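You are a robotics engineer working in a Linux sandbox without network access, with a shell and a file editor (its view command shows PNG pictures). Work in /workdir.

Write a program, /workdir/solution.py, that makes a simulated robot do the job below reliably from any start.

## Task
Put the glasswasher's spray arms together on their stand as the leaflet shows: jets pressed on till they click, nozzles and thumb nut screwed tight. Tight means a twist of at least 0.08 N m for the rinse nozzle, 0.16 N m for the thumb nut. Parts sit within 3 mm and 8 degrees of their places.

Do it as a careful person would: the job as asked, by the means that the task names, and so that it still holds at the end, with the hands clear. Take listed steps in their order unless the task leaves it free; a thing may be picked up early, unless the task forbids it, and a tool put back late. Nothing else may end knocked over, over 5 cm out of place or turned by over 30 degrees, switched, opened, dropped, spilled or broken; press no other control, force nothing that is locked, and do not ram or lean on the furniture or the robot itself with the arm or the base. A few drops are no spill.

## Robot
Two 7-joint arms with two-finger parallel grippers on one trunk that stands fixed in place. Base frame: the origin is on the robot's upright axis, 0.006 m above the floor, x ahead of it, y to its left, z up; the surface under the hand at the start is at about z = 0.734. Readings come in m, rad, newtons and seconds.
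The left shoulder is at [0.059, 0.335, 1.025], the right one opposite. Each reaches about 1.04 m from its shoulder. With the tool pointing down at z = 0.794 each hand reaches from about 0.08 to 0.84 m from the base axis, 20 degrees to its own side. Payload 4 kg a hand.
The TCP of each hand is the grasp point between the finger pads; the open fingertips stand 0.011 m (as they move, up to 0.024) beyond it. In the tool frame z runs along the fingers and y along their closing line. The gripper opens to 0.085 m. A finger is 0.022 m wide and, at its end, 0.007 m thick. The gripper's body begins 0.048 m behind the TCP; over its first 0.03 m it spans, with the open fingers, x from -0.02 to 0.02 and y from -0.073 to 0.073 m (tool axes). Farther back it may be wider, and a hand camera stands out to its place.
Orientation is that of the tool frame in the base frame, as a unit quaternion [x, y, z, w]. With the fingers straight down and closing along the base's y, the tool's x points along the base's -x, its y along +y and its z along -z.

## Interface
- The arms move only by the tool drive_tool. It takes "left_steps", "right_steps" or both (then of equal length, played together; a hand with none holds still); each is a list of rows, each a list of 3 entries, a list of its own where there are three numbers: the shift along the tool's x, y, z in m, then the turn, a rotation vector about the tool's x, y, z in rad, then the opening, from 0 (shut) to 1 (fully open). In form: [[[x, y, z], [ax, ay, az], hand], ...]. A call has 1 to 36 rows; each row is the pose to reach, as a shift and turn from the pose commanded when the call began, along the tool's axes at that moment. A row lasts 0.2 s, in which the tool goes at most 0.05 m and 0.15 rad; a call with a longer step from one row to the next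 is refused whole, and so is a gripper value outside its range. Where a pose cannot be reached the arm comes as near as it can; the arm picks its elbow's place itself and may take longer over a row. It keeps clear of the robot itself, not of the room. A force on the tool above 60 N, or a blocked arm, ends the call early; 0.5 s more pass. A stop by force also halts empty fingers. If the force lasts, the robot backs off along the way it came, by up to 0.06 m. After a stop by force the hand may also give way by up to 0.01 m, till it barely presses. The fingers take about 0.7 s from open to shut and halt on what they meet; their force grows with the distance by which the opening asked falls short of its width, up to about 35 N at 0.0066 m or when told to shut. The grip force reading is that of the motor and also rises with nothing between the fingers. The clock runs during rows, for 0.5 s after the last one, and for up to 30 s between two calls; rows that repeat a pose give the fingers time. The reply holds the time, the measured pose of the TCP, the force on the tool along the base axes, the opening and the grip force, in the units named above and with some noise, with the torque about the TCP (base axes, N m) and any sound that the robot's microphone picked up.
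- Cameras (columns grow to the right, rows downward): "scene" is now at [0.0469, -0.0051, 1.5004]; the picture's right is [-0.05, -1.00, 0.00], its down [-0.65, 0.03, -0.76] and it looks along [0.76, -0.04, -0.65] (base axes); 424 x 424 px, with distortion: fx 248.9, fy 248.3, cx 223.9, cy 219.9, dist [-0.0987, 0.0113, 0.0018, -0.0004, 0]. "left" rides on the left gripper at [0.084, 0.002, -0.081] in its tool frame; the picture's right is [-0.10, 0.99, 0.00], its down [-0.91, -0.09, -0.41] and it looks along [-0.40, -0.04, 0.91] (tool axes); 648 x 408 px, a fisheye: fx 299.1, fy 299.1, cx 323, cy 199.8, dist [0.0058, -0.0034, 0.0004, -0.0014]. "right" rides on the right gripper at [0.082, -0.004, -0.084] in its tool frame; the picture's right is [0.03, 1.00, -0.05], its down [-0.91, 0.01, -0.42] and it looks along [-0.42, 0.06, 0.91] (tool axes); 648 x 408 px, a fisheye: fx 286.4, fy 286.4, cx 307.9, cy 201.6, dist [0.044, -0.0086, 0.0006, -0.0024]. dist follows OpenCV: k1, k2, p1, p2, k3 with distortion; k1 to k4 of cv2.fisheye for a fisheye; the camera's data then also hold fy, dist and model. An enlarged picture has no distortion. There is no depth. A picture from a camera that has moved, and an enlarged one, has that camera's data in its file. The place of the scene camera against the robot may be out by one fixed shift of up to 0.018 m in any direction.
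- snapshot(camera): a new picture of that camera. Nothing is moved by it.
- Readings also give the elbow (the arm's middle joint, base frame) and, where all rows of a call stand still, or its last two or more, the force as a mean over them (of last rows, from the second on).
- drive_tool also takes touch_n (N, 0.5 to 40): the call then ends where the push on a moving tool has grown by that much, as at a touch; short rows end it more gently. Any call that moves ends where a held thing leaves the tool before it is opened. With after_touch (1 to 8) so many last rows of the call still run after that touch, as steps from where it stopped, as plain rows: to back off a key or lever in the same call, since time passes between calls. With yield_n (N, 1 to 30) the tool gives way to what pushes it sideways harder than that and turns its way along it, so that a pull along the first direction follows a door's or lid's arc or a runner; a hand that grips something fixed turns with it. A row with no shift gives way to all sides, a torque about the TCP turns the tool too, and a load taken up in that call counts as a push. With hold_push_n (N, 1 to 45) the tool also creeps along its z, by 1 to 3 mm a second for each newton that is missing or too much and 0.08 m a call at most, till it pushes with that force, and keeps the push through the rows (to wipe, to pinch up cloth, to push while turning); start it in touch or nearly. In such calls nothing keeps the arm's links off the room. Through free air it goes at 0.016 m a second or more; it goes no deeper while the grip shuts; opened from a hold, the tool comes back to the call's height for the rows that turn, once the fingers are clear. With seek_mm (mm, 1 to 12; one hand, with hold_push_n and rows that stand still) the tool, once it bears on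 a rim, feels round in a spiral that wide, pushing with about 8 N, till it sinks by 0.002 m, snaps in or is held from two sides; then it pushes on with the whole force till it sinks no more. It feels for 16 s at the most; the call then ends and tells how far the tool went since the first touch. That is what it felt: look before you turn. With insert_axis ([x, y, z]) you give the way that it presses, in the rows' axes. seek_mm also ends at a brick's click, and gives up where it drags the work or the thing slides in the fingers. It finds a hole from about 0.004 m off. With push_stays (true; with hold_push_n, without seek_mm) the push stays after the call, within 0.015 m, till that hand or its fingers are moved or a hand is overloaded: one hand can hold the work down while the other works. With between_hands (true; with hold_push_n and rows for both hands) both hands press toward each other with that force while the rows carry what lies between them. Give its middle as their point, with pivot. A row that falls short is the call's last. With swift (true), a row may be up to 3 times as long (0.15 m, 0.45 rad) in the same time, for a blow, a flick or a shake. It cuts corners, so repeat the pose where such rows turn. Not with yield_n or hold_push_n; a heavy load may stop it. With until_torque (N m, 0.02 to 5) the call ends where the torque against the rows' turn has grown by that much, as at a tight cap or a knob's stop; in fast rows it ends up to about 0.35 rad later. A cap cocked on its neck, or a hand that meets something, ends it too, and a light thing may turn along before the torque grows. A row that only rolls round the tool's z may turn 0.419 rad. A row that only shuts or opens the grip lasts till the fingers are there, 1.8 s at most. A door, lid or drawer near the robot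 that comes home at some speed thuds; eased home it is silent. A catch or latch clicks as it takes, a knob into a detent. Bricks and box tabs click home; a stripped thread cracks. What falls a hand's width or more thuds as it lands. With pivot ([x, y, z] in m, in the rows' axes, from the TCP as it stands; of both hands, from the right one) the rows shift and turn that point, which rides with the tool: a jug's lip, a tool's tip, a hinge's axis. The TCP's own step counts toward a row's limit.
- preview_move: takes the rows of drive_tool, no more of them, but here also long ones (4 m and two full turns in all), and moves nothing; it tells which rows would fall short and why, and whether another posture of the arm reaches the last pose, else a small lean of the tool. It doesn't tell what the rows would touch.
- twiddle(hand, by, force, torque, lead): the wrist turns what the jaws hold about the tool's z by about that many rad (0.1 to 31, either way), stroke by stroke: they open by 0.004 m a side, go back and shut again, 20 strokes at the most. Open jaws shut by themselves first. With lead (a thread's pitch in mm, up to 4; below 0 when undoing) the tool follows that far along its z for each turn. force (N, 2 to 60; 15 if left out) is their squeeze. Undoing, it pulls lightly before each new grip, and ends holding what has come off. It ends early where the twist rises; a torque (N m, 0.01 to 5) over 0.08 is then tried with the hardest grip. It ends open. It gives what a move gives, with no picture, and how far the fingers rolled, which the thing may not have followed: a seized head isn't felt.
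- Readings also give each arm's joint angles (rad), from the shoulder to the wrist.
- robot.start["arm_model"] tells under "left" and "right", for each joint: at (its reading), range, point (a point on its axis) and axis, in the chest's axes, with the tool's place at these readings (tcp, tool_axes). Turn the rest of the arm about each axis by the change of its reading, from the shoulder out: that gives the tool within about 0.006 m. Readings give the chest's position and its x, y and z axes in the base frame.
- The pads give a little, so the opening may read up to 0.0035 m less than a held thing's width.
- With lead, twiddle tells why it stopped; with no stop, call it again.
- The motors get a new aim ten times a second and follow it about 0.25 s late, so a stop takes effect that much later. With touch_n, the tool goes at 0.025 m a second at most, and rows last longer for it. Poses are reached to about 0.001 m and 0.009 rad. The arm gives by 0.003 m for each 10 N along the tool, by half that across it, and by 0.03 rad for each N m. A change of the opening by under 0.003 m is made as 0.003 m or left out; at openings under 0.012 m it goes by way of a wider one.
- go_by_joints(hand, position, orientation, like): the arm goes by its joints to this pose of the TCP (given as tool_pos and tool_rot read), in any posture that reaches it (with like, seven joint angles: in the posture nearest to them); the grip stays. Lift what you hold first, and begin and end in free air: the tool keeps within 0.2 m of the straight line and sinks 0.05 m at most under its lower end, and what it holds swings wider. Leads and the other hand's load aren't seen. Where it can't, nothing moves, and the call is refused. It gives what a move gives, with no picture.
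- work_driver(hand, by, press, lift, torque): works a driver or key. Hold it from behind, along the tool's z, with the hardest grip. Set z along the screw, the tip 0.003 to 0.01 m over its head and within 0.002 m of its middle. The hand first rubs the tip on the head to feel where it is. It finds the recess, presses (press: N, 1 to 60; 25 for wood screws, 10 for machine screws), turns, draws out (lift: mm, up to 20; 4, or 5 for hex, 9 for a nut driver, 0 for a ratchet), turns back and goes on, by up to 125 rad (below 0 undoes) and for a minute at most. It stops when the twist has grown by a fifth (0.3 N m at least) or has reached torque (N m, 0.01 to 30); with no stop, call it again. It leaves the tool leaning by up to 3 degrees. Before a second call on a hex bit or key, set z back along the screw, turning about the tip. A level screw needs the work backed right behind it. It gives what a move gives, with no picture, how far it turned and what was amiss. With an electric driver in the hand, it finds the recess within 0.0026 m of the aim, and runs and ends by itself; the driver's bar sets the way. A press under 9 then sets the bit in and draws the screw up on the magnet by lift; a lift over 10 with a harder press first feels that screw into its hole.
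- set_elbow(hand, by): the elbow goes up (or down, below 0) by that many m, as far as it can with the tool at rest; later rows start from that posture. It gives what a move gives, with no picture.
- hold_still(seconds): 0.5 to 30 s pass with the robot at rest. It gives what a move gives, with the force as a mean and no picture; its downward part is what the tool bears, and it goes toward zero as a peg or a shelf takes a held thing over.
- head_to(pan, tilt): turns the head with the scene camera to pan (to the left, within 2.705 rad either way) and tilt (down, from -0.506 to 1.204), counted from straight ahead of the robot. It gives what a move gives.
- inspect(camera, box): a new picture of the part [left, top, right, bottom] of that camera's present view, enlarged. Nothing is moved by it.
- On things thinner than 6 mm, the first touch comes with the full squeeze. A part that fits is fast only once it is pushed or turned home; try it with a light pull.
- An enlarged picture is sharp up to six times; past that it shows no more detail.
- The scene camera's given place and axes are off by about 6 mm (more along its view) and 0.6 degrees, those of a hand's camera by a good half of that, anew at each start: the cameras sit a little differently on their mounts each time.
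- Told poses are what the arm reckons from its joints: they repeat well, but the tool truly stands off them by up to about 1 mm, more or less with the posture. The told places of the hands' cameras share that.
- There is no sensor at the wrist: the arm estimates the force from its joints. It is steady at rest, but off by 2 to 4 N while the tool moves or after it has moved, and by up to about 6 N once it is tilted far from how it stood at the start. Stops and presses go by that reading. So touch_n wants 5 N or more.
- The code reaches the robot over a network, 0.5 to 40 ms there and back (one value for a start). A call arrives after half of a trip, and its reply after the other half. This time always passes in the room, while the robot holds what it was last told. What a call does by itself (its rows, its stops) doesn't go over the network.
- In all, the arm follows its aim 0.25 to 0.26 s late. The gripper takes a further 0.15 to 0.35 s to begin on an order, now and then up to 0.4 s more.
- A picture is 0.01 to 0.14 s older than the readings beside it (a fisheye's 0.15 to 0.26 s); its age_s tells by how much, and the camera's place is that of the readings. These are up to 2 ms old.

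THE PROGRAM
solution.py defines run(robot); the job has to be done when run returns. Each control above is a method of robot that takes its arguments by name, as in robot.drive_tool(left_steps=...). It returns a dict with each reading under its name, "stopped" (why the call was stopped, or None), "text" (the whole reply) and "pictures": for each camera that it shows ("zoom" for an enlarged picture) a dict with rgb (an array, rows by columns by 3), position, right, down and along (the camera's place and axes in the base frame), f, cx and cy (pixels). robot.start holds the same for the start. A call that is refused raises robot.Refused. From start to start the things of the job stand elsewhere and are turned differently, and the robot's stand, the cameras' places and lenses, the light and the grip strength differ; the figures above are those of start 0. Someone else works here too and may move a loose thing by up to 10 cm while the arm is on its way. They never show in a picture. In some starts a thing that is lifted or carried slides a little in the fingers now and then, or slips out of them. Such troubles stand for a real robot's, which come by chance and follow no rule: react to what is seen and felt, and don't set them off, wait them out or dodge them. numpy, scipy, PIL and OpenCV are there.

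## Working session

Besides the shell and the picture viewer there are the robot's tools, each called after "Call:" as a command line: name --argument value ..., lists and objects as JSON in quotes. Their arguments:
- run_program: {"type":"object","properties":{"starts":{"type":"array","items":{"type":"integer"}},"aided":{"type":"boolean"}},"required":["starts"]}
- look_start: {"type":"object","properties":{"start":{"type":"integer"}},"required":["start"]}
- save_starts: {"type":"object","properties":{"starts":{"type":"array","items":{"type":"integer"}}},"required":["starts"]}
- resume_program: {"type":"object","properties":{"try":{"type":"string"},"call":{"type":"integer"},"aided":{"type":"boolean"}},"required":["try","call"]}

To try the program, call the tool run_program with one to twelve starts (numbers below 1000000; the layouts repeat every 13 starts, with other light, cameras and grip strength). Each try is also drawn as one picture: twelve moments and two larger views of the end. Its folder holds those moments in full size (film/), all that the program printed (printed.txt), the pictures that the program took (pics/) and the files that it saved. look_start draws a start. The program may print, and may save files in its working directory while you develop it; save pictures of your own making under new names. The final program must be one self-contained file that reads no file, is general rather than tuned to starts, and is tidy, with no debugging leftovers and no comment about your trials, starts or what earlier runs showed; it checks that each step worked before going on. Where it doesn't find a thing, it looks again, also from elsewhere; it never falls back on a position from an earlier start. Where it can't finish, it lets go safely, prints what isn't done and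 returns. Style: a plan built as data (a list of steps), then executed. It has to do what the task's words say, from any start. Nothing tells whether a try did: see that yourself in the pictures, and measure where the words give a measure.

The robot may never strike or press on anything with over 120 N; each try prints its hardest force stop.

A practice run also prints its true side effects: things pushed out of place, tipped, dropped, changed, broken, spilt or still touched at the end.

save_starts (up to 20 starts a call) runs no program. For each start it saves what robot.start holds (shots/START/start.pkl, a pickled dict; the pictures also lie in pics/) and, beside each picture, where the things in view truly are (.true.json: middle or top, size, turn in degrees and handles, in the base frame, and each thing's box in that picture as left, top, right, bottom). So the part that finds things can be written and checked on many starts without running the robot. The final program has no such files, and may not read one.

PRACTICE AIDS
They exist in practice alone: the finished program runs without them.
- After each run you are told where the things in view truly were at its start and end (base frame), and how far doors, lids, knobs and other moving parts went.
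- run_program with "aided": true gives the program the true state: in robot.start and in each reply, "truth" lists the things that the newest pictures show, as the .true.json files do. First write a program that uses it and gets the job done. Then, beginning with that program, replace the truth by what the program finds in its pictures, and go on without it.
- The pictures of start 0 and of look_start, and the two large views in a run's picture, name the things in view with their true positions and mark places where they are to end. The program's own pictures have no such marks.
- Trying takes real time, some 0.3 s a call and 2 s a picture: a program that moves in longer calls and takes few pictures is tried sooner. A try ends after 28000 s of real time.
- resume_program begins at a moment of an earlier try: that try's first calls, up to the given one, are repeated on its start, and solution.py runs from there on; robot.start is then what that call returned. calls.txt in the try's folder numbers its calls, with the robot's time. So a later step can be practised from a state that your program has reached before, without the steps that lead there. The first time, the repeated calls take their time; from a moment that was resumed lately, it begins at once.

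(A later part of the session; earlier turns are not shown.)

```bash
cd /workdir && wc src/*.py && cat src/h_job.py
```

```text
   124    430   3479 src/a_base.py
   165   1008   7441 src/b_shapes.py
   141    883   6247 src/c_kit.py
   237   1485  11715 src/d_vision.py
   358   2001  17140 src/e_arm.py
   279   2029  15658 src/f_bench.py
   410   2883  22846 src/g_moves.py
   578   3479  29501 src/h_job.py
    51    321   2613 src/i_plan.py
   126    584   8864 src/z_dev.py
  2469  15103 125504 total
# ---------------------------------------------------------------- the steps of the job

ARM_SAG, ROUGHLY, ONE_SWING = 0.062, 0.1, 0.4
EASY_REACH, PROOF_OF_TWIST = 0.82, 0.7
PUSHES = (13, 18, 22, 26, 30, 34, 39, 44)
AIMS = 0.8 * MM * np.array([ORIGIN, -X, X, Y, -Y, -2 * X])


class Job(Mover):
    """The things that the plan's steps do. Each checks its result and may be called again."""

    def find_trays(self):
        """Finds the trays roughly with the head's camera, before and after the arms draw back."""
        pictures = [self.link.call('snapshot', camera='scene')['pictures']['scene']]
        for arm in self.arms:
            self.park(arm)
        pan, tilt = self.link.robot.start['head pan, tilt']
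        for aside in (0, -0.4, 0.4):
            if aside:
                self.link.call('head_to', pan=float(pan + aside), tilt=float(tilt))
                self.link.call('hold_still', seconds=0.5)
            pictures.append(self.link.call('snapshot', camera='scene')['pictures']['scene'])
            views = [View(picture, camera_pose(picture)) for picture in pictures]
            outlines = tray_outlines(views, self.bench.table, 0.4 * heading(self.ahead), 0.75)
            self.bench.trays = [outline for outline in outlines if norm(outline.mean(axis=0)[:2]) < 1.0][:2]
            if len(self.bench.trays) == 2:
                self.mark_area(self.bench.trays)
                return
        raise Trouble('two trays are not to be seen')

    def outline_tray(self, arm, index):
        """Takes a hand over a tray and measures the tray from there; returns its middle."""
        bench = self.bench
        middle = bench.trays[index].mean(axis=0)
        self.overlook(arm, middle)
        outlines = tray_outlines([arm.look()], bench.table + TRAY_RIM, middle, 0.3)
        if not outlines or norm(outlines[0].mean(axis=0) - middle) > 0.15:
            raise Trouble('a tray is not where it was seen')
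        bench.trays[index] = outlines[0]
        self.mark_area(bench.trays)
        return bench.floor(outlines[0].mean(axis=0))

    def calibrate_cameras(self):
        bench = self.bench
        for index in range(len(bench.trays)):
            arm = self.nearest_arm(bench.trays[index].mean(axis=0), self.arms)
            if arm.calibrated:
                continue
            middle, between = self.outline_tray(arm, index), np.mean(bench.trays, axis=(0, 1))
            view, options = arm.look_at(middle, 0.19), []
            tiles = [bench.floor(middle + shift) for shift in grid(0.15, TILE)]
            scales = [1] if bench.measured else [0.92, 1, 1.08]
            for scale, name in itertools.product(scales, ('bush', 'wash arm', 'sleeve', 'jet')):
                kind = make_kit(bench.size * scale)[name]
                for score, pose in bench.candidates([view], kind.core, kind.core, kind.colour, tiles, 2):
                    top = pose @ (kind.height * Z)
                    sights = [way.R @ arm.camera.R[:, 2] for way in self.ways_to_look(arm, top)]
                    if score > 0.4 and sights:
                        worth = 4 * norm(np.std(sights, axis=0)) + 40 * min(kind.radius / scale, 16 * MM) + score
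                        options.append((norm(top - between) - worth, name, top))
            if not options:
                raise Trouble('no part is to be seen on a tray')
            self.calibrate(arm, *cheapest(options)[1:])

    def take_stock(self, arm, centre, half):
        """Looks for missing parts in a square of the bench, and more closely at whatever may be one."""
        bench = self.bench
        if not bench.missing():
            return
        view = arm.look_at(centre, half)
        glimpses = bench.glimpses(view, centre, half)
        while glimpses:
            first = glimpses.pop(0)
            if first.kind not in bench.missing() or bench.taken(first.middle):
                continue
            if first.kind.round:
                alike = [other for other in [first] + glimpses
                         if other.kind.round and norm(other.middle - first.middle) < 12 * MM]
                glimpses = [other for other in glimpses if other not in alike]
                kinds = [kind for kind in bench.missing() if any(other.kind is kind for other in alike)]
                score, part = bench.identify(arm.look_at(first.middle, 40 * MM), kinds, first.middle)
            else:
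                score, part = bench.make_out_arm(view, first)
            bench.note(score, part, view.pose.p)

    def survey_trays(self):
        """Looks for the missing parts in the trays, the nearer one first."""
        bench, hand = self.bench, min(self.hands, key=lambda arm: arm.parked).pose.p
        bench.hints = []
        for index in np.argsort(norm(np.mean(bench.trays, axis=1) - hand)):
            if bench.missing():
                arm = self.nearest_arm(bench.trays[index].mean(axis=0))
                self.take_stock(arm, self.outline_tray(arm, index), 0.19)
        bench.weigh_hints()

    def find_parts(self, kind):
        """Looks over the trays and the stand, and then round them from other sides, till every part is found.

        Returns the loose parts of one kind. If there is none, the spray arms are swung off what they may hide.
        """
        self.survey_trays()
        bench = self.bench
        middles = [bench.stand.pose.p] + [bench.floor(tray.mean(axis=0)) for tray in bench.trays]
        asides = [0.08 * heading(self.ahead + angle) for angle in (1.8, -1.8)]
        for aside, middle in [(ORIGIN, middles[0]), *itertools.product(asides, middles)]:
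            if bench.missing():
                arm = self.nearest_arm(middle + aside)
                self.overlook(arm, middle + aside)
                for shift in grid(0.14, 0.14)[::2] if aside.any() else NO_SHIFT:
                    self.take_stock(arm, middle + shift, 0.19)
                bench.weigh_hints()
        parts = [part for part in bench.loose if part.kind is kind]
        if not parts:
            if 'wash arm' in bench.fitted:
                self.swing_clear(bench.fitted['wash arm'].pose @ X)
            raise Trouble(f'no {kind.name} is to be found')
        return parts

    def find_stand(self):
        between = np.mean(self.bench.trays, axis=(0, 1))
        for shift in (0, -0.08, 0.08):
            point = between + shift * heading(self.ahead)
            arm = self.nearest_arm(point)
            self.overlook(arm, point)
            if self.bench.find_stand([arm.look_at(point, 0.19)], point, 0.15):
                return
        raise Trouble('the stand is not to be seen')

    def review(self, arm=None):
        """Looks at the whole assembly from above."""
        point = self.bench.stand.pose.p
        arm = arm or self.nearest_arm(point)
        self.overlook(arm, point, 0.35)
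        self.bench.track([arm.look_at(point, 0.17)])

    def shortfall(self, pose):
        """How far the farthest peg or stud would be out of easy reach, with the stand at a pose."""
        seats = pose @ (np.vstack([np.outer(PEGS, X), np.outer(STUDS, Y)]) * self.bench.size)
        distances = [norm((seats - arm.shoulder)[:, :2]) for arm in self.hands]
        return float(np.min(distances, axis=0).max()) - EASY_REACH

    def elbow_room(self, pose):
        """How far the stand's plate would be from the trays, and the wash arm from the loose parts."""
        bench = self.bench
        plate = pose @ (grid(1, 1) * PLATE * bench.size)
        blade = pose @ np.outer(np.linspace(-130, 130, 14), bench.size * X)
        parts = np.vstack([part.points for part in bench.loose if part.kind.round] + [np.full((1, 3), 9.0)])[::3]
        return (-max(inside(tray, corner) for tray in bench.trays for corner in plate),
                norm((parts[:, None] - blade)[..., :2]).min())

    def slide_stand(self, shift):
        bench = self.bench
        if 'wash arm' in bench.fitted:
            arm = self.shove_arm(bench.fitted['wash arm'], shift, 0)
        else:
            grips = [upright(50 * MM * Z, yaw) @ Pose(10 * MM * X) for yaw in np.arange(0, 2 * math.pi, 0.3)]
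            arm = self.shove(bench.stand, grips, 2 * bench.stand.kind.radius, shift, 0)
        self.review(arm)

    def shove_arm(self, part, shift, angle):
        places, width, low = BAR_GRIPS[part.kind.name]
        size = self.bench.size
        grips = [upright(np.array([side * x, 0, low]) * size, yaw)
                 for x in (places if angle else places[:1]) for side in (-1, 1) for yaw in (0, math.pi)]
        return self.shove(part, grips, width * size, shift, angle)

    def keep_stand_near(self):
        """Slides the stand nearer if it has been moved out of reach."""
        bench = self.bench
        pose, table = bench.stand.pose, convex(np.vstack(bench.trays))
        if self.shortfall(pose) < 30 * MM:
            return
        least, options = min(8 * MM, self.elbow_room(pose)[0] - MM), []
        for shift in grid(0.12, 0.01):
            plate, blade = self.elbow_room(pose + shift)
            if min(plate, self.elbow_room(pose + shift / 2)[0]) > least:
                lacks = np.array([2 * self.shortfall(pose + shift), 4 * (55 * MM - inside(table, pose.p + shift)),
                                  25 * MM - plate, 50 * MM - blade])
                options.append((norm(shift) + 2 * lacks.clip(min=0).sum(), shift))
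        if norm(cheapest(options)[1]) > 15 * MM:
            self.slide_stand(cheapest(options)[1])

    def true_up(self, tolerance=0.05, offset=0.0):
        """Swings the spray arms to the headings that the leaflet shows, or to an offset from them."""
        bench = self.bench
        for _ in range(10):
            arms = [part for part in bench.fitted.values() if part.seat and not part.kind.round]
            angles = [wrap(bench.stand.pose.yaw + part.seat.yaw + offset - part.pose.yaw, math.pi) for part in arms]
            if max(map(abs, angles), default=0) < tolerance:
                return
            worst = int(np.argmax(np.abs(angles)))
            self.review(self.shove_arm(arms[worst], ORIGIN, np.clip(angles[worst], -ONE_SWING, ONE_SWING)))
        raise Trouble('the spray arms do not stay where they are swung')

    def swing_clear(self, point):
        """Swings the spray arms so that a point lies between their ends."""
        stand, sector = self.bench.stand.pose, math.pi / (2 if 'rinse arm' in self.bench.fitted else 1)
        offset = wrap(bearing(point - stand.p) + sector / 2 - stand.yaw, sector)
        self.true_up(2 * ROUGHLY, np.clip(offset, -2 * ONE_SWING, 2 * ONE_SWING))

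    def places_for(self, part, count):
        """The free spots for a part, each with so many headings from straight outward on, as (cost, pose)."""
        return [(norm(spot - part.pose.p) / 0.15 + (50 * MM / room) ** 2,
                 upright(spot, self.nearest_arm(spot).bearing(spot) + 2 * math.pi * i / count))
                for room, spot in self.bench.free_spots(part) for i in range(count)]

    def tipping_grasp(self, part, places, tilt):
        """The cheapest way to take a part to one of the places and let it settle there at a tilt."""
        rests = [(30 * short ** 2, part.kind.rest(tilt + short)) for short in (0, 0.2, 0.37)]
        holds = [(cost, hold) for cost, hold in self.tipping_holds(part)
                 if any((rest @ hold.pose).R[2, 2] < FLATTEST for _, rest in rests)]
        goals = [(cost + extra, place @ rest) for cost, place in places for extra, rest in rests]
        return self.choose_grasp(part, holds, goals, 30 * MM)

    def standing_up(self, part):
        return self.tipping_grasp(part, self.places_for(part, 8), 0)

    def laying_ready(self, part):
        """The cheapest way to lay a part at a place from which it can then be stood up."""
        here, places = part.pose, []
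        for cost, place in self.places_for(part, 2):
            part.pose = place @ part.kind.rest(LYING)
            places.append((cost + self.standing_up(part).cost, place))
        part.pose = here
        return self.tipping_grasp(part, places, LYING)

    def set_right(self, parts):
        """Takes one of the parts to a free spot and stands it up, or lays it so that it can be stood up next.

        Where no hand can get at any of them, the spray arms are swung out of the way.
        """
        bench, small = self.bench, [part for part in parts if part.kind.round]
        grasp = cheapest(map(self.standing_up, small)) or cheapest(map(self.laying_ready, small))
        if not grasp:
            self.swing_clear(parts[0].middle)
            bench.loose = []
            raise Trouble(f'no hand can get at the {parts[0].kind.name}')
        self.pick(grasp)
        self.set_down(grasp.arm, grasp.goal)
        bench.loose.remove(grasp.part)
        self.true_up(ROUGHLY)

    def grasp_for(self, part, seat):
        """The cheapest way to take an upright part to a seat; low on the spindle it may slide down the last bit."""
        bench, kind = self.bench, part.kind
        home, low_on_spindle = bench.point(seat, seat.z), seat.on == 'stand' and seat.z < 100
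        goals = [(150 * drop + (0 if kind.round or step % 12 == 0 else 8 + abs(wrap(step, 12))),
                  upright(home + drop * Z, bench.stand.pose.yaw + seat.yaw + step * math.pi / 12))
                 for step in range(24) for drop in ((0, 20 * MM, 35 * MM) if low_on_spindle else (0,))]
        holds = self.holds(kind, 0.5 if seat.z < 50 and low_on_spindle else 0.15)
        return self.choose_grasp(part, holds, goals, (seat.tip - seat.z) * bench.size + 20 * MM)

    def fetch(self, seat):
        """Takes up a part for a seat. Returns the arm and the part's heading on the stand."""
        bench, kind = self.bench, self.bench.kit[seat.kind]
        self.keep_stand_near()
        for _ in range(5):
            parts = self.find_parts(kind)
            grasp = cheapest(self.grasp_for(part, seat) for part in parts if part.tilt < 0.3)
            if not kind.round and bench.jammed_in(parts[0]) is not None:
                self.pull_free(parts[0])
            elif grasp:
                self.pick(grasp)
                return grasp.arm, grasp.goal.yaw - bench.stand.pose.yaw
            else:
                self.set_right(parts)
        raise Trouble(f'no hand can take a {seat.kind} to its place')

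    def study(self, arm, where, pose_at):
        """Takes two pictures of a point of the assembly, from about where the hand is to work on it."""
        bench, part, views = self.bench, arm.held, []
        for wide in (True, False):
            point = where()
            self.travel(arm, self.viewpoint(arm, pose_at(point), point, views))
            marks = bench.assembly().skin[:, 0] if wide else point + 30 * MM * spokes(8)
            if part:
                view = arm.look(np.vstack([marks, part.middle + (part.kind.radius + 12 * MM) * spokes(8)]))
                bench.check_held(part, view)
                views.append(view.behind(part.kind.shape.at(part.pose)))
            else:
                views.append(arm.look(marks))
            (bench.track if wide else bench.track_arms)(views)
        return views

    def sagged(self, seat, tip):
        """The pose of the tip of a peg or stud once its arm, which is loose on the spindle, is pressed down."""
        if not seat.x:
            return Pose(tip)
        arm, size = self.bench.fitted[seat.on], self.bench.size
        outward = np.sign(seat.x) * heading(arm.pose.yaw)
        drop = max(0.0, tip[2] - arm.pose.p[2] - (seat.tip - ARM_SAG * abs(seat.x)) * size)
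        way = (seat.tip * size - arm.kind.height / 2) / abs(seat.x * size) * outward - Z
        return Pose(tip + drop * way, turn(ARM_SAG * np.cross(Z, outward)))

    def offer(self, arm, seat, yaw, aside):
        """Lines the held part up over its seat and lowers it as far as it goes or as the hand has room to.

        Returns the pose that the hand came down from, and the height of the seat's tip.
        """
        bench, part = self.bench, arm.held

        def pose_at(point):
            return upright(point, bench.stand.pose.yaw + yaw) @ part.local.inverse

        views = self.study(arm, lambda: bench.point(seat, seat.tip), pose_at)
        seen = bench.sight(bench.fitted[seat.on], bench.point(seat, seat.tip), views)
        tip = self.sagged(seat, seen)
        mouth = tip @ pose_at(ORIGIN) @ Pose(aside)
        over = mouth + ((seen - tip.p) * [0.6, 0.6, 1] + 12 * MM * Z)
        goal = mouth + (seat.z - seat.tip) * bench.size * Z
        if seat.x or seat.thread:
            goal += -8 * MM * Z
        else:
            hand = finger_shape(arm.gap + PLAY) + arm.wrist
            goal = self.clear_of(goal + MM * Z, hand, bench.obstacles(part), 1.5 * MM)
        self.carry(arm, over)
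        arm.tuck(arm.line(over, goal))
        arm.glide(over + -6 * MM * Z)
        arm.glide(over + -9 * MM * Z)
        arm.bear_on(goal)
        return over, tip.p[2]

    def work_on(self, arm, seat, yaw):
        """Offers the held part till it has gone down over the tip of its seat.

        A threaded part goes on by too little to tell by its height; it is on if it cannot be moved sideways or up.
        """
        bench, part = self.bench, arm.held
        for aside in AIMS:
            over, tip = self.offer(arm, seat, yaw, aside)
            depth, down = (tip - part.pose.p[2]) / bench.size, arm.pose
            inward = heading(bearing(bench.stand.pose.p - bench.point(seat, 0)) if seat.x else bench.stand.pose.yaw)
            if seat.engaged < depth < (seat.tip - seat.z + 1 if seat.x else math.inf):
                if not seat.thread:
                    return
                arm.drive([down + 0.5 * MM * Z])
                if arm.held_from(inward):
                    return
            arm.drive(arm.line(arm.aim, over, 4 * MM))
            if arm.lag < -3.5 * MM or arm.held_from(inward):
                arm.drive(arm.line(arm.aim, down, 4 * MM))
                return
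        raise Trouble(f'the {seat.kind} does not go on')

    def lower_on(self, arm, seat, yaw):
        """Puts the held part on its seat. If it slips out right over the seat, it may well be on."""
        try:
            self.work_on(arm, seat, yaw)
        except Trouble:
            if not arm.empty or norm((arm.held.pose.p - self.bench.point(seat, seat.tip))[:2]) > 12 * MM:
                raise

    def leave(self, arm, seat):
        """Lets go of a part on its seat and looks whether it sits there."""
        bench, part, parent = self.bench, arm.held, self.bench.fitted[seat.on]
        place = np.array([seat.x, 0, seat.z + seat.thread]) * bench.size
        self.let_go(arm, parent, parent.pose @ upright(place, part.pose.yaw - parent.pose.yaw))
        bench.loose.remove(part)
        bench.fitted[seat.name], part.seat = part, seat
        self.draw_off(arm, part)
        self.see_seated(arm, part)

    def draw_off(self, arm, part):
        """Takes the open fingers straight up off a fitted part."""
        top = max(self.bench.point(part.seat, part.seat.tip)[2], part.pose.p[2] + part.kind.height)
        arm.lift(max(5 * MM, top + 34 * MM - arm.pose.p[2]), 10 * MM)

    def see_seated(self, arm, part):
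        """Notes whether a part has gone down to its seat or to the start of its thread, and else where it stuck."""
        seat, size = part.seat, self.bench.size
        height = self.check_seat(arm, seat, seat.thread * size + 3 * MM)
        part.seated = part.fast or height < seat.thread * size + 3 * MM
        part.local.p[2] = seat.z * size + (seat.thread * size if part.seated else height)

    def ease_down(self, part):
        """Takes hold again of a round part that has stuck over its seat, and lowers it."""
        seat, width = part.seat, 2 * part.kind.radius
        arm, hold, _ = self.choose_stance(part, lambda lean: grip_pose(width, lean, 4 * MM), width + PLAY, 0)
        self.close_in(arm, hold + self.stand_over(arm, part, hold, width + PLAY))
        arm.shut_on(width)
        arm.feel(hold + self.bench.point(seat, seat.z) + part.kind.height * Z)
        arm.open(width + PLAY)
        self.draw_off(arm, part)
        self.see_seated(arm, part)

    def check_seat(self, arm, seat, limit):
        """How far a part stands over its seat, from as many views as it takes to see it under the limit."""
        bench, part = self.bench, self.bench.fitted[seat.name]
        views, heights = [], []
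        arm.open(FULL_GAP)
        for slant in (0.45, 0.5, 0.55):
            self.travel(arm, self.viewpoint(arm, arm.aim, part.pose @ (part.kind.height * Z), views, slant))
            views.append(arm.look(bench.assembly().skin[:, 0]))
            bench.track(views)
            heights += bench.heights_on(seat, views)
            if heights and heights[-1] < limit:
                break
        if heights:
            return heights[-1]
        if not part.fast:
            del bench.fitted[seat.name]
        raise Trouble(f'the {part.kind.name} is not to be seen on its seat')

    def put_on(self, seat):
        """Puts a part on the spindle, or loosely on its thread."""
        fitted = self.bench.fitted
        if seat.name not in fitted:
            arm, yaw = self.fetch(seat)
            self.lower_on(arm, seat, yaw)
            self.leave(arm, seat)
        elif not fitted[seat.name].seated:
            self.see_seated(self.nearest_arm(self.bench.stand.pose.p), fitted[seat.name])
        part = fitted[seat.name]
        if not part.seated and part.kind.round:
            self.ease_down(part)
        if not part.seated:
            raise Trouble(f'the {part.kind.name} has not gone down to its seat')
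        self.true_up(ROUGHLY)

    def press(self, arm, seat, clicks, forces, slant):
        """Pushes on a jet, so much aslant toward the spindle, harder and harder till a click is heard.

        Then eases off, and tells whether the click came.
        """
        bench, start = self.bench, arm.pose
        way = unit(slant * heading(bearing(bench.stand.pose.p - bench.point(seat, 0))) - Z)
        for force in forces:
            if self.link.clicks > clicks or start.p[2] - arm.pose.p[2] > 10 * MM:
                break
            arm.push(way, force, 4)
        arm.ease_off(way)
        return self.link.clicks > clicks

    def swing_over_plate(self, seat):
        """Swings an outer peg over a corner of the stand's plate, where a straight push cannot tip the stand."""
        stand, corner = self.bench.stand.pose, bearing(PLATE)
        peg = np.sign((stand.inverse @ self.bench.point(seat, 0))[0]) * abs(seat.x) * self.bench.size * X
        options = [(norm(stand @ (turn(offset * Z) @ peg) - arm.shoulder), offset)
                   for offset in (-corner, corner) for arm in self.hands]
        self.true_up(offset=cheapest(options)[1])

    def push_home(self, jet):
        """Presses a jet that sits loose on its peg with the shut fingertips, squarely, so that it does not cock."""
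        seat = jet.seat
        if abs(seat.x) > PLATE[0]:
            self.swing_over_plate(seat)
        arm, hold, _ = self.choose_stance(jet, lambda lean: push_pose(lean, jet.kind.height + 4 * MM), 0, 0)
        rise = (jet.kind.height + (seat.z - seat.tip) * self.bench.size) * Z
        pressed = self.sagged(seat, self.stand_over(arm, jet, hold, 0) - rise) @ (hold + rise)
        arm.glide(pressed + (arm.aim.p[2] - pressed.p[2] - 6 * MM) * Z)
        clicks = self.link.clicks
        arm.feel(pressed + -14 * MM * Z)
        jet.fast = self.press(arm, seat, clicks, PUSHES, ARM_SAG)
        arm.lift(30 * MM, 5 * MM)
        self.check_seat(arm, seat, 3 * MM)
        if not jet.fast:
            raise Trouble('the jet does not click')

    def click_on(self, seat):
        """Presses a jet on to its peg till it clicks: in the grip, or else with the shut fingertips.

        Out beyond the stand's plate the push in the grip is aimed inward, so that the stand does not tip.
        """
        fitted = self.bench.fitted
        if seat.name not in fitted:
            arm, yaw = self.fetch(seat)
            clicks, slant = self.link.clicks, 0.45 if abs(seat.x) > PLATE[0] else ARM_SAG
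            self.lower_on(arm, seat, yaw)
            arm.held.fast = not arm.empty and self.press(arm, seat, clicks, PUSHES[:-2], slant)
            self.leave(arm, seat)
        if not fitted[seat.name].fast:
            self.push_home(fitted[seat.name])
        self.true_up(ROUGHLY)

    def stand_over(self, arm, part, hold, gap):
        """Takes a hand over a fitted part; returns the middle of the part's top."""
        top = part.kind.height * Z
        arm.open(FULL_GAP / 2)
        views = self.study(arm, lambda: part.pose @ top, lambda point: hold + point)
        seen = self.bench.sight(part, part.pose @ top, views)
        arm.open(gap)
        self.carry(arm, hold + (seen + top + 2 * MM * Z))
        return seen

    def stroke(self, arm, part, start, axis, swing, sink):
        """Turns a part clockwise in a light grip, which slips when it is home, and swings back open."""
        width, shares = 2 * part.kind.radius, np.linspace(0, 1, math.ceil(swing / 0.13) + 1)
        arm.opening = width - 4 * MM
        arm.follow([start.turned(-share * swing * Z, axis) + -share * sink * Z for share in shares])
        if arm.reading('gripper_force') < 6:
            raise Trouble(f'the {part.kind.name} is not between the fingers')
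        arm.opening = width + 9 * MM
        arm.follow([arm.aim] + [start.turned(-share * swing * Z, axis) + -sink * Z for share in shares[-2::-1]])

    def try_twist(self, arm, part, axis, swing):
        """Swings on, then turns a part a little in the hardest grip; returns the torque that it withstood.

        On a spray arm, which turns freely, the torque also shows as a sideways force.
        """
        start, width = arm.aim, 2 * part.kind.radius
        to_middle = [start.turned(-angle * Z, axis) for angle in np.linspace(0, swing, 2 + int(swing / 0.13))]
        arm.follow(to_middle)
        arm.shut_on(width)
        arm.drive([to_middle[-1].turned(-angle * Z, axis) for angle in (0.08, 0.16, 0.24)])
        wound = arm.load
        arm.open(width + 9 * MM)
        force, torque = wound - arm.load
        arm.follow(to_middle[::-1])
        if part.seat.x:
            torque = (torque + np.cross(force, axis - self.bench.stand.pose.p)) / 2
        return torque[2]

    def screw_tight(self, seat):
        """Turns a nozzle or the nut down its thread till it withstands well over the torque asked for."""
        self.put_on(seat)
        bench, part = self.bench, self.bench.fitted[seat.name]
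        if part.fast:
            return
        home, gap = np.array([seat.x, 0, seat.z]) * bench.size, 2 * part.kind.radius + PLAY
        travel, lead = max(0.0, part.local.p[2] - home[2]), seat.pitch * bench.size
        turns = travel / lead + 1
        arm, hold, swing = self.choose_stance(part, lambda lean: grip_pose(gap - PLAY, lean, 4 * MM), gap, turns)
        top = self.stand_over(arm, part, hold, gap)
        turning = [(hold + top).turned(-angle * Z, top) for angle in np.arange(0.1, swing + 0.05, 0.1)]
        self.close_in(arm, hold + top, turning)
        swing = min(swing, max(0.6, 0.1 * arm.clear_run(arm.angles, turning)))
        sink, excess, shares = lead * swing / (2 * math.pi), 0.0, itertools.cycle((0.42, 0.3, 0.54))
        for sunk in np.arange(0, travel + 2.5 * lead, sink):
            self.stroke(arm, part, hold + (top - min(sunk, travel) * Z), top, swing, np.clip(travel - sunk, 0, sink))
            if sunk + sink > travel + 0.2 * lead:
                excess += max(0.0, self.try_twist(arm, part, top, next(shares) * swing) / seat.torque - 1)
            if excess > PROOF_OF_TWIST:
                break
        arm.lift(travel + part.kind.height + 12 * MM, 8 * MM)
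        part.local = upright(home)
        height = self.check_seat(arm, seat, 2 * MM)
        part.fast = excess > PROOF_OF_TWIST and height < 3 * MM
        if not part.fast:
            part.local += height * Z
            raise Trouble(f'the {part.kind.name} is not screwed home')
        self.true_up(ROUGHLY)

    def put_back(self, arm):
        """Puts the held part down where it came from or, if that has failed, on whatever is under it."""
        part = arm.held
        place, part.came_from = part.came_from, None
        if place:
            self.set_down(arm, place)
        else:
            arm.feel(arm.aim + (self.bench.floor(part.pose.p) - part.pose.p), 6, 4 * MM)
            self.let_go(arm)

    def free_hands(self):
        """Puts back what a hand holds, and takes it up over the work."""
        for arm in self.arms:
            part = arm.held
            if not arm.empty:
                self.put_back(arm)
            if part in self.bench.loose:
                self.bench.loose.remove(part)
            arm.held = None
            arm.open(max(arm.opening, arm.gap + PLAY / 2))
            self.rise(arm)

    def withdraw(self):
        self.free_hands()
        for arm in self.arms:
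            self.park(arm)

    def recover(self):
        """Frees the hands after a trouble; whatever may have shifted is looked at anew."""
        bench, hands = self.bench, [arm.pose.p for arm in self.arms if not arm.parked]
        self.free_hands()
        bench.loose = [part for part in bench.loose if all(norm((part.pose.p - hand)[:2]) > 0.13 for hand in hands)]
        if bench.fitted:
            self.review()
```

```bash
cd /workdir && cat src/f_bench.py && sed -n 1,200p src/g_moves.py
```

```text
# ---------------------------------------------------------------- what is known of the bench

TABLE_GUESS, TRAY_FLOOR, TRAY_RIM = 0.74, 4 * MM, 15 * MM
TILE, FINE = 42 * MM, 1.5 * MM
NO_SHIFT = np.zeros((1, 3))
GLIMPSED, ARM_SEEN, SEEN, STAND_SEEN, KNOWN, PLAIN = 0.18, 0.22, 0.3, 0.33, 0.42, 0.6

Hint = namedtuple('Hint', 'score part eye')


def tray_outlines(views, height, centre, half):
    """Corners of the green patches of a tray's size on a level plane, the most tray-like first."""
    step = 3 * MM
    points = np.r_[centre[:2], height] + grid(half, step)
    side = math.isqrt(len(points))
    green = np.zeros((side, side), np.float32)
    for view in views:
        green = np.maximum(green, sample(view.colour('green'), view.pixels(points).reshape(side, side, 2)))
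    mask = cv2.morphologyEx(np.uint8(green > 0.5), cv2.MORPH_OPEN, np.ones((3, 3)))
    mask = cv2.morphologyEx(mask, cv2.MORPH_CLOSE, np.ones((15, 15)))
    outlines = []
    for contour in cv2.findContours(mask, cv2.RETR_EXTERNAL, cv2.CHAIN_APPROX_NONE)[0]:
        if 0.02 < cv2.contourArea(contour) * step ** 2 < 0.2:
            corners = cv2.boxPoints(cv2.minAreaRect(contour))[:, ::-1] * step + points[0, :2]
            outlines.append(np.c_[corners, [height] * 4])
    return sorted(outlines, key=lambda outline: norm(outline.mean(axis=0)[:2] - centre[:2]))


class Bench:
    """The table, the trays, the stand and the parts, as far as they have been seen."""

    def __init__(self):
        self.table, self.size, self.measured = TABLE_GUESS, MM, False
        self.kit = make_kit(self.size)
        self.trays, self.loose, self.fitted = [], [], {}
        self.hints, self.mirages = [], []

    @property
    def stand(self):
        return self.fitted['stand']

    @property
    def things(self):
        return self.loose + list(self.fitted.values())

    @property
    def overhead(self):
        """A height of the TCP at which the hand passes over all the work."""
        return self.table + 0.22

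    def in_tray(self, point):
        return any(inside(tray, point) > 0 for tray in self.trays)

    def floor(self, point):
        """The point of the table or of a tray under a point."""
        return np.r_[point[:2], self.table + TRAY_FLOOR * self.in_tray(point)]

    def ground(self, point):
        """Like floor, but on the stand's plate where the point is over that."""
        on_plate = self.fitted and (abs(self.stand.pose.inverse @ point) < PLATE * self.size + 4 * MM)[:2].all()
        return self.floor(point) + (PLATE[2] * self.size if on_plate else 0) * Z

    def taken(self, point):
        """Whether a known thing is at a point."""
        return any(thing.kind.shape.distance(thing.pose.inverse @ point[None]) < 4 * MM for thing in self.things)

    def jammed_in(self, part):
        """The tray whose rims a spray arm touches with both its ends, or None."""
        ends = part.pose @ np.outer((-1, 1), part.kind.half_length * X)
        return next((tray for tray in self.trays if abs(inside(tray, ends) - MM).max() < 6 * MM), None)

    def free_spots(self, part):
        """A few places in the trays, well apart, with room to set a part down, as (room, point)."""
        obstacles, spots = self.obstacles(part), []
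        points = [self.floor(point) for tray in self.trays for point in tray.mean(axis=0) + grid(0.16, 0.02)
                  if inside(tray, point) > 0]
        rooms = [norm((obstacles - point)[:, :2]).min() for point in points]
        for room, point in ranked(zip(rooms, points), best_first=True):
            if room > 35 * MM and all(norm(point - other) > 0.07 for _, other in spots):
                spots.append((room, point))
        return spots

    def obstacles(self, *left_out):
        """Points on everything that a hand could meet."""
        points = [thing.points for thing in self.things if thing not in left_out]
        for tray in self.trays:
            inner = tray + 5 * MM * unit(tray.mean(axis=0) - tray)
            for a, b in zip(inner, np.roll(inner, 1, axis=0)):
                points.append(np.linspace(a, b, 45) * [1, 1, 0] + (self.table + TRAY_RIM) * Z)
        return np.vstack(points + [np.empty((0, 3))])

    def assembly(self, *left_out):
        """The stand with what is on it, in the base frame."""
        things = [thing for thing in self.fitted.values() if thing not in left_out]
        return sum((thing.kind.shape.at(thing.pose) for thing in things), Shape())

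    def point(self, seat, height):
        """A point on the axis of a seat."""
        return self.fitted[seat.on].pose @ (np.array([seat.x, 0, height]) * self.size)

    def missing(self):
        names = [thing.kind.name for thing in self.things]
        return [kind for kind in self.kit.values() if kind.colour and names.count(kind.name) < kind.count]

    def candidates(self, views, core, shape, colour, tiles, keep):
        """Fits of an upright thing anywhere on some tiles of the bench, given by their middles, best first."""
        poses = [Pose(tile) for tile in tiles]
        slack = [2 * MM, 2 * MM, 0.5 * MM if self.measured else 6 * MM, 0, 0]
        found = search(views, core, poses, grid(TILE / 2, FINE), FINE, slack + [0], colour, keep, 10 * MM)
        if shape is not core:
            yaws = np.arange(0, math.pi, 0.025)
            found = [search(views, shape, [upright(pose.p, yaw) for yaw in yaws], NO_SHIFT, 2 * FINE,
                            slack + [0.03], colour, 2)[0] for _, pose in found]
        return ranked(found, best_first=True)

    def fallen(self, view, kind, tiles):
        """Fits of a round part that lies on its side anywhere on some tiles of the bench."""
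        shape = kind.core.at(kind.rest(LYING))
        poses = [upright(tile, yaw) for tile in tiles for yaw in np.linspace(0, math.pi, 8, endpoint=False)]
        slack = [2 * MM, 2 * MM, 0.5 * MM, 0, 0, 0.2]
        fits = search([view], shape, poses, grid(TILE / 2, FINE), FINE, slack, kind.colour, 40, 10 * MM)
        return [(score / 2, pose) for score, pose in fits if view.weakest_side(shape, pose) > SEEN][:3]

    def glimpses(self, view, centre, half):
        """What may be missing parts in a square of the bench, the likeliest first."""
        tiles, found = [self.ground(centre + shift) for shift in grid(half, TILE)], []
        for kind in self.missing():
            fits = self.candidates([view], kind.core, kind.shape, kind.colour, tiles, kind.count + 3)
            fits += self.fallen(view, kind, tiles) if kind.round and self.fitted else []
            found += [(score, Thing(kind, pose)) for score, pose in fits if score > GLIMPSED]
        return [thing for _, thing in ranked(found, best_first=True)]

    def resting(self, view, kind, point, tilt):
        """The best fit of a round part that rests near a point, tipped by an angle, as (score, thing)."""
        rest, turnable = kind.rest(tilt), 0 < tilt < HEAD_DOWN
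        shape, shifts = kind.shape.at(rest), grid(12 * MM, MM)
        slack = [2 * MM, 2 * MM, 0.5 * MM, 0, 0, 0.15 * turnable]
        poses = [upright(self.ground(point), yaw) for yaw in (np.arange(0, 2 * math.pi, 0.35) if turnable else [0])]
        score, pose = best_of(search([view], shape, [pose], shifts, MM, slack, kind.colour, 1)[0] for pose in poses)
        if turnable:
            score = min(score, 1.4 * view.weakest_side(shape, pose))
        return score * ramp(view.share_shown(shape, pose), 0.3, 0.8), Thing(kind, pose @ rest)

    def identify(self, view, kinds, point):
        """Which round part rests near a point, and which way up, as (score, thing)."""
        view = view.behind(self.assembly())
        ways = [(kind, tilt) for kind in kinds for tilt in (0, *kind.tilts)]
        fits = [self.resting(view, kind, point, tilt) for kind, tilt in ways if tilt in (0, HEAD_DOWN)]
        if best_of(fits)[0] < PLAIN:
            fits += [self.resting(view, kind, point, tilt) for kind, tilt in ways if tilt not in (0, HEAD_DOWN)]
        return best_of((score * (0.9 if abs(thing.tilt - PROPPED) < 0.1 else 1), thing) for score, thing in fits)

    def make_out_arm(self, view, part):
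        """A spray arm that was glimpsed, which may be propped on something, as (score, thing)."""
        kind, level = part.kind, part.pose
        poses = [level @ Pose(R=turn(pitch * Y)) + lift * MM * unit(view.pose.p - level.p)
                 for lift in (0, 7, 14, 24) for pitch in (-0.14, -0.07, 0, 0.07, 0.14)]
        slack = [3 * MM, 3 * MM, 5 * MM, 0.005, 0.05, 0.03]
        score, pose = search([view], kind.shape, poses, grid(6 * MM, FINE), FINE, slack, kind.colour, 5)[0]
        level_score = match([view], kind.shape, level, kind.colour)
        if score < level_score + 0.08 or pose.p[2] < level.p[2] + 2 * MM:
            score, pose = level_score, level
        return score * ramp(view.share_shown(kind.shape, pose), 0.4, 0.8), Thing(kind, pose)

    def note(self, score, part, eye):
        """Takes in a find: at once if the part plainly stands upright, and else as a hint."""
        likely, plain = (KNOWN, PLAIN) if part.kind.round else (SEEN, KNOWN)
        if score > plain and part.tilt < 0.2 and not self.taken(part.middle):
            self.loose.append(part)
        elif score > likely:
            self.hints.append(Hint(score, part, eye))

    def weigh_hints(self):
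        """Takes the best hints for the parts still missing. A weak one off the trays has to show from two places."""
        for score, part, eye in ranked(self.hints, best_first=True):
            again = any(norm(other.part.middle - part.middle) < 7 * MM and norm(other.eye - eye) > 40 * MM
                        for other in self.hints)
            refuted = sum(norm(mirage - part.middle) < 10 * MM for mirage in self.mirages)
            credible = sum((self.in_tray(part.middle), again, score > PLAIN)) > refuted
            if credible and part.kind in self.missing() and not self.taken(part.middle):
                self.loose.append(part)

    def check_loose(self, part, view):
        """Makes sure from close by that a loose part lies where it was seen."""
        kind, attitude = part.kind, Pose(R=part.pose.R)
        slack = [2 * MM, 2 * MM, 0.4 * MM, 0, 0, 0.1 * math.sin(part.tilt) if kind.round else 0.03]
        score, pose = search([view.behind(self.assembly())], kind.shape.at(attitude), [Pose(part.pose.p)],
                             grid(6 * MM, MM), MM, slack, kind.colour, 2)[0]
        if score < SEEN:
            self.loose.remove(part)
            self.mirages.append(part.middle)
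            raise Trouble(f'the {kind.name} is not where it was seen')
        part.pose = pose @ attitude

    def check_held(self, part, view):
        """Finds how a part lies in the fingers."""
        kind, pose = part.kind, part.pose
        shifts = grid(6 * MM, MM)[:, [0, 2, 1]] @ pose.R.T
        poses = [pose.turned(pitch * pose.R[:, 1], part.middle) for pitch in (0, -0.12, 0.12)]
        yaw = 0 if kind.round else 0.05
        kept = fit([view], kind.shape, pose, [MM, 0.5 * MM, 0.3 * MM, 0.003, 0.01, yaw])
        kept_score = match([view], kind.shape, kept)
        score, slid = search([view], kind.shape, poses, shifts, MM, [3 * MM, 0.5 * MM, 3 * MM, 0.01, 0.1, yaw])[0]
        if max(score, kept_score) < SEEN:
            raise Trouble(f'the {kind.name} cannot be made out in the fingers')
        part.pose = slid if score > kept_score + 0.04 else kept

    def stack(self):
        """The round things on the spindle, in the stand's frame."""
        return sum((thing.kind.core.at(Pose(thing.local.p)) for thing in self.fitted.values()
                    if thing.parent and thing.parent is self.stand), Shape())

    def find_stand(self, views, centre, half):
        """Looks for the stand in a square of the bench; tells whether it is there."""
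        kind, stack = self.kit['stand'], self.stack()
        tiles = [self.floor(centre + shift) for shift in grid(half, TILE)]
        score, pose = self.candidates(views, kind.core + stack, kind.shape + stack, None, tiles, 5)[0]
        if score > STAND_SEEN:
            stand = self.fitted.setdefault('stand', Thing(kind, pose))
            stand.pose = upright(pose.p, stand.pose.yaw + wrap(pose.yaw - stand.pose.yaw, math.pi))
        return score > STAND_SEEN

    def track(self, views):
        """Brings the poses of the stand and of the arms on it up to date, as far as they are in sight."""
        stand = self.stand
        shape = stand.kind.shape + self.stack()
        on_axis = [thing for thing in self.fitted.values() if thing.parent is stand and thing.kind.round]
        past_arms = [view.behind(self.assembly(stand, *on_axis)) for view in views]
        if in_sight(past_arms, shape, stand.pose):
            poses = [upright(self.floor(stand.pose.p), stand.pose.yaw + yaw) for yaw in np.linspace(-0.2, 0.2, 11)]
            slack = [3 * MM, 3 * MM, 0.2 * MM, 0, 0, 0.03]
            score, pose = search(past_arms, shape, poses, grid(8 * MM, 2 * MM), 2 * MM, slack, keep=2)[0]
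            if score > SEEN:
                stand.pose = pose
            elif not self.find_stand(views, stand.pose.p, 0.13):
                raise Trouble('the stand is not where it was seen')
        self.track_arms(views)

    def track_arms(self, views):
        for arm in self.fitted.values():
            if arm.parent is self.stand and not arm.kind.round:
                self.track_arm(arm, views)

    def track_arm(self, arm, views):
        riders = [thing for thing in self.fitted.values() if thing.parent is arm]
        shape = sum((thing.kind.shape.at(thing.local) for thing in riders), arm.kind.shape)
        shape.skin = arm.kind.shape.skin
        views = [view.behind(self.assembly(arm, *riders)) for view in views]
        if not in_sight(views, shape, arm.pose):
            return
        foot, middle = self.stand.pose @ (arm.seat.z * self.size * Z), arm.kind.height / 2 * Z
        for swing in (0.15, math.pi / 2):
            poses = [upright(foot + middle, arm.pose.yaw + yaw) @ Pose(R=turn(tilt * Y)) @ Pose(-middle)
                     for yaw in np.arange(-swing, swing, 0.025) for tilt in (-0.06, 0, 0.06)]
            slack = [0.5 * MM, 0.5 * MM, 0.5 * MM, 0.02, 0.04, 0.03]
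            score, pose = search(views, shape, poses, NO_SHIFT, 2 * FINE, slack, arm.kind.colour, 3)[0]
            if score > ARM_SEEN:
                arm.pose = pose
                return
        raise Trouble(f'the {arm.kind.name} cannot be made out on the stand')

    def sight(self, thing, point, views):
        """The place of a point of a fitted thing, from the edges next to it."""
        views = [view.behind(self.assembly(thing)) for view in views]
        local = thing.pose.inverse @ point
        return fit(views, thing.kind.shape.near(local, 28 * MM), thing.pose, [MM, MM, MM, 0, 0, 0], (0.7, 0.3)) @ local

    def heights_on(self, seat, views):
        """How far over its seat a part is seen on the seat's axis: a list, empty if it is not there."""
        kind, parent = self.kit[seat.kind], self.fitted[seat.on]
        riders = [thing for thing in self.fitted.values() if thing.rides_on(self.fitted.get(seat.name))]
        views = [view.behind(self.assembly(*riders)) for view in views]
        home = Pose(self.point(seat, seat.z), parent.pose.R)
        poses = [home @ Pose(height * Z) for height in np.arange(0, (seat.tip - seat.z + 1) * self.size, 2 * MM)]
        slack = [0.4 * MM, 0.4 * MM, 2 * MM, 0.02, 0.02, 0]
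        score, pose = search(views, kind.core, poses, grid(MM, MM), MM, slack, kind.colour, 3)[0]
        return [(home.inverse @ pose.p)[2]] if score > SEEN else []


# ---------------------------------------------------------------- moving about the bench

LEANS = (0.0, 0.15, 0.3, 0.42, 0.54, 0.66, 0.8, 0.92)
TIPPING_LEANS = (-0.7, -0.5, -0.3, 0.0, 0.3, 0.5, 0.7, 0.9, 1.05)
PLAY, FARTHEST_JUT, SHOULDER_ROOM = 12 * MM, 32 * MM, 0.12 * spokes(4)
FLATTEST, LONGEST_STROKE, ALONG_THE_ARM = -0.48, 2.4, 0.95
HOLD_DOWN, PULL = 32, 13 * MM

Grasp = namedtuple('Grasp', 'cost arm part start hold goal', defaults=(None,) * 5)


class Mover:
    """Chooses poses for the hands and takes them there, clear of what is on the bench."""

    def __init__(self, robot):
        self.link, self.bench, self.snags = Link(robot), Bench(), []
        self.arms = [Arm(self.link, side) for side in ('right', 'left')]
        self.ahead = float(robot.start['head pan, tilt'][0])
        self.mark_area([np.array([arm.pose.p, self.parking(arm).p]) for arm in self.arms])

    def mark_area(self, outlines):
        """Notes the work area: what lies between the shoulders and some outlines is taken to be open above."""
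        area = convex(np.vstack(outlines + [arm.shoulder + SHOULDER_ROOM for arm in self.arms]))
        for arm in self.arms:
            arm.area = area

    def parking(self, arm):
        point = arm.shoulder + 0.28 * heading(self.ahead)
        return Pose(np.r_[point[:2], self.bench.overhead + 0.08], tool_axes(self.ahead))

    @property
    def hands(self):
        """The arms whose cameras can be trusted."""
        return [arm for arm in self.arms if arm.calibrated]

    def strain(self, arm, pose):
        """The cost of a pose by reach, wrist twist and how far the hand juts out of the work area."""
        stretch, twist = arm.stretch(pose), abs(arm.twist(pose))
        if not 0.3 < stretch < REACH or twist > 2.0 or pose.R[2, 2] > FLATTEST:
            return math.inf
        jut, hand = arm.jut(pose), pose @ np.outer((0, -WRIST_TO_TCP), Z)
        if jut > FARTHEST_JUT + max(0.0, -inside(arm.area, pose.p)):
            return math.inf
        if any(norm((hand - self.parking(other).p)[:, :2]).min() < 0.22 for other in self.arms if other is not arm):
            return math.inf
        return (max(0.0, stretch - 0.68, 0.38 - stretch) / 0.04) ** 2 + (twist / 1.3) ** 2 + (jut / 0.03) ** 2

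    def crowding(self, arm, pose, body, obstacles):
        """The cost of a pose by how near the hand comes to things, there and on the way down to it."""
        fingers, wrist = ((pose @ shape.skin[:, 0])[:, 2].min() for shape in (body, arm.wrist))
        if min(fingers, wrist - 12 * MM) < self.bench.ground(pose.p)[2] + 1.5 * MM:
            return math.inf
        points = pose.inverse @ obstacles[norm(obstacles - pose.p) < 0.28]
        if body.rise(points, pose.R[2], 1.5 * MM) > 0:
            return math.inf
        return (max(0.0, 9 * MM - body.distance(points)) / (4 * MM)) ** 2

    def cost(self, arm, pose, body, obstacles, headroom):
        """The whole cost of a pose; it is higher where the fingers have met something before."""
        cost = max(self.strain(arm, pose), self.strain(arm, pose + headroom * Z))
        cost += sum(6 for snag in self.snags if norm(snag.p - pose.p) < 20 * MM and norm(snag.R - pose.R).max() < 0.4)
        return cost + self.crowding(arm, pose, body, obstacles) if math.isfinite(cost) else cost

    def clear_of(self, pose, body, obstacles, margin):
        """The pose, raised as far as the hand needs to be clear of the obstacles."""
        points = pose.inverse @ obstacles[norm(obstacles - pose.p) < 0.35]
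        return pose + body.rise(points, pose.R[2], margin) * Z

    def carry(self, arm, goal):
        """Goes up, across and down to a pose, no higher than what lies between calls for."""
        start, body, obstacles = arm.aim, arm.body(), self.bench.obstacles(arm.held)
        line = [start] + arm.route(start, goal, 15 * MM, 0.08)
        margin = 22 * MM if len(line) > 9 else 9 * MM
        heights = np.array([self.clear_of(pose, body, obstacles, margin).p[2] for pose in line])
        heights = np.minimum(np.maximum.accumulate(heights), np.maximum.accumulate(heights[::-1])[::-1])
        places = np.arange(len(line))
        heights = (heights - 15 * MM * (abs(places[:, None] - places) - 1).clip(min=0)).max(axis=1)
        poses = [start]
        for pose in [pose + (height - pose.p[2]) * Z for pose, height in zip(line, heights)] + [goal]:
            poses += arm.line(poses[-1], arm.within_reach(pose))
        arm.follow_tucked(poses[1:])

    def rise(self, arm):
        """Takes a hand straight up over all the work."""
        if arm.pose.p[2] < self.bench.overhead - 5 * MM:
            arm.follow_tucked(arm.upward(self.bench.overhead - arm.pose.p[2], 25 * MM))

    def travel(self, arm, goal, beside=None):
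        """Takes a hand to a pose, with the other hand out of its way unless it is to work beside it."""
        for other in self.arms:
            if other not in (arm, beside):
                self.park(other)
        arm.parked = False
        far = norm((goal.p - arm.pose.p)[:2]) > 0.2 or abs(arm.twist(goal) - arm.twist(arm.pose)) > 0.6
        if far and not arm.held:
            self.rise(arm)
            arm.jump(arm.within_reach(goal + max(0.0, self.bench.overhead - goal.p[2]) * Z))
        self.carry(arm, goal)

    def park(self, arm):
        if not arm.parked:
            self.rise(arm)
            arm.jump(self.parking(arm))
            arm.parked = True

    def nearest_arm(self, point, arms=None):
        return min(arms or self.hands,
                   key=lambda arm: norm(arm.shoulder - point) - 0.05 * arm.calibrated + 0.03 * arm.parked)

    def overlook(self, arm, point, height=0.39):
        """Takes a hand's camera high over a point of the bench."""
        point, options = self.bench.floor(point), []
        leans, asides, backs = (0.25, 0.4, 0.55, 0.7), (0, -0.3, 0.3), (0, 0.07, -0.07, 0.14, -0.14)
        for lean, aside, back in itertools.product(leans, asides, backs):
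            yaw = arm.bearing(point) + aside
            axes = tool_axes(yaw, lean)
            eye = point + height * math.cos(lean - 0.25) * Z - (back + height * math.sin(lean - 0.25)) * heading(yaw)
            pose = Pose(eye - axes @ arm.camera.p, axes)
            pose += max(0.0, self.bench.overhead - pose.p[2]) * Z
            options.append((self.strain(arm, pose) + 8 * lean + 60 * abs(back), pose))
        if not cheapest(options):
            raise Trouble(f'the {arm.side} hand cannot get over {point.round(2)}')
        self.travel(arm, cheapest(options)[1])
        arm.open(FULL_GAP)

    def viewpoint(self, arm, pose, point, earlier, slant=0.0):
        """A pose near the given one from which a point shows past the hand, and differently than before."""
        body, obstacles, assembly = arm.body(), self.bench.obstacles(arm.held), self.bench.assembly()
        marks = point + MM * Z + 9 * MM * np.vstack([spokes(8), NO_SHIFT])
        marks = marks[~assembly.hides(marks, point + Z)]
        options = []
        for shift in grid(0.06, 0.02) * (1 + 2 * slant):
            reached = arm.within_reach(pose + shift + 24 * MM * Z)
            candidate = self.clear_of(reached + -6 * MM * Z, body, obstacles, 12 * MM)
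            camera = candidate @ arm.camera
            sight = unit(camera.p - point)
            behind_hand = body.hides(candidate.inverse @ marks, arm.camera @ (25 * MM * Z))
            hidden = (behind_hand | assembly.hides(marks, camera.p)).mean()
            cost = 20 * hidden + norm(candidate.p - pose.p) / 0.05 + 0.5 * self.strain(arm, candidate)
            cost += (max(0.0, math.acos(-sight @ camera.R[:, 2]) - 0.4) / 0.05) ** 2
            for view in earlier:
                cost += (max(0.0, 0.3 - norm(sight - unit(view.pose.p - point))) / 0.08) ** 2
            if slant or not earlier:
                cost += ((norm(sight[:2]) - slant) / (0.05 if slant else 0.15)) ** 2
            options.append((cost, candidate))
        if not cheapest(options):
            raise Trouble(f'the {arm.side} hand cannot get a view of {point.round(2)}')
        return cheapest(options)[1]

    def ways_to_look(self, arm, point):
        """The easy poses of a hand, reckoned from a point, in which its camera faces that point."""
        ways = [tool_axes(arm.bearing(point) + twist, lean)
                for twist, lean in itertools.product((0, 0.5, -0.5, 1, -1, 1.4, -1.4), (0.4, 0.2, 0.55, 0, 0.8, -0.2))
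                if lean * abs(math.sin(twist)) < 0.47]
        poses = [Pose(-axes @ (arm.camera @ (0.195 * Z)), axes) for axes in ways]
        return [pose for pose in poses if self.strain(arm, pose + point) < 2.5]

    def calibrate(self, arm, name, top):
        """Looks at the top of one part from many sides to learn how the hand's camera truly sits.

        The first time, this also gives the size of the kit and the height of the table.
        """
        bench = self.bench
        kind = bench.kit[name]
        guess = np.r_[np.zeros(6), top, 1.0]
        doubt = np.r_[[3 * MM] * 3, [0.005] * 3, 0.01, 0.01, (MM, 0.003) if bench.measured else (0.015, 0.06)]
        state, sightings = guess, []

        def misses(values):
            error, found = Pose(values[:3], turn(values[3:6])), [(values - guess) / doubt]
            for camera, seen in sightings:
                miss = (camera @ error).inverse @ values[6:9] - seen * values[9]
                found.append((miss - 0.6 * unit(seen) * (miss @ unit(seen))) / (0.2 * MM))
            return np.concatenate(found)

        ways = self.ways_to_look(arm, top)
        chosen = [ways[0] @ Pose(back * arm.camera.R[:, 2]) for back in (-0.1, 0.02)]
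        for _ in range(6):
            chosen.append(max(ways, key=lambda way: min(np.linalg.norm(way.R - other.R) for other in chosen)))
        for way in chosen[:2] + sorted(chosen[2:], key=lambda way: arm.twist(way + top)):
            top = state[6:9]
            pose = arm.within_reach(way + top)
            if arm.posture(pose + 50 * MM * Z) is None:
                continue
            arm.jump(pose + 50 * MM * Z)
            arm.follow_tucked(arm.line(arm.aim, pose))
            view = arm.look_at(top, kind.radius + 14 * MM)
            shape = kind.core.at(Pose(-kind.height * state[9] * Z), state[9])
            poses = [Pose(top + share * (view.pose.p - top)) for share in np.linspace(-0.12, 0.12, 11)]
            score, found = search([view], shape, poses, grid(14 * MM, MM), MM, [5 * MM] * 3 + [0] * 3)[0]
            if score < 0.45:
                raise Trouble(f'the {name} is not where it was seen')
            sightings.append((view.pose @ arm.mount_error.inverse, view.pose.inverse @ found.p / state[9]))
            state = least_squares(misses, state, x_scale=doubt, loss='soft_l1').x
            arm.mount_error = Pose(state[:3], turn(state[3:6]))
        if len(sightings) < 3 or np.percentile(abs(misses(state)), 85) > 4:
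            raise Trouble(f'the views of the {arm.side} camera do not agree')
        arm.calibrated = True
        if not bench.measured:
            bench.table += state[8] - kind.height * state[9] - bench.floor(state[6:9])[2]
```

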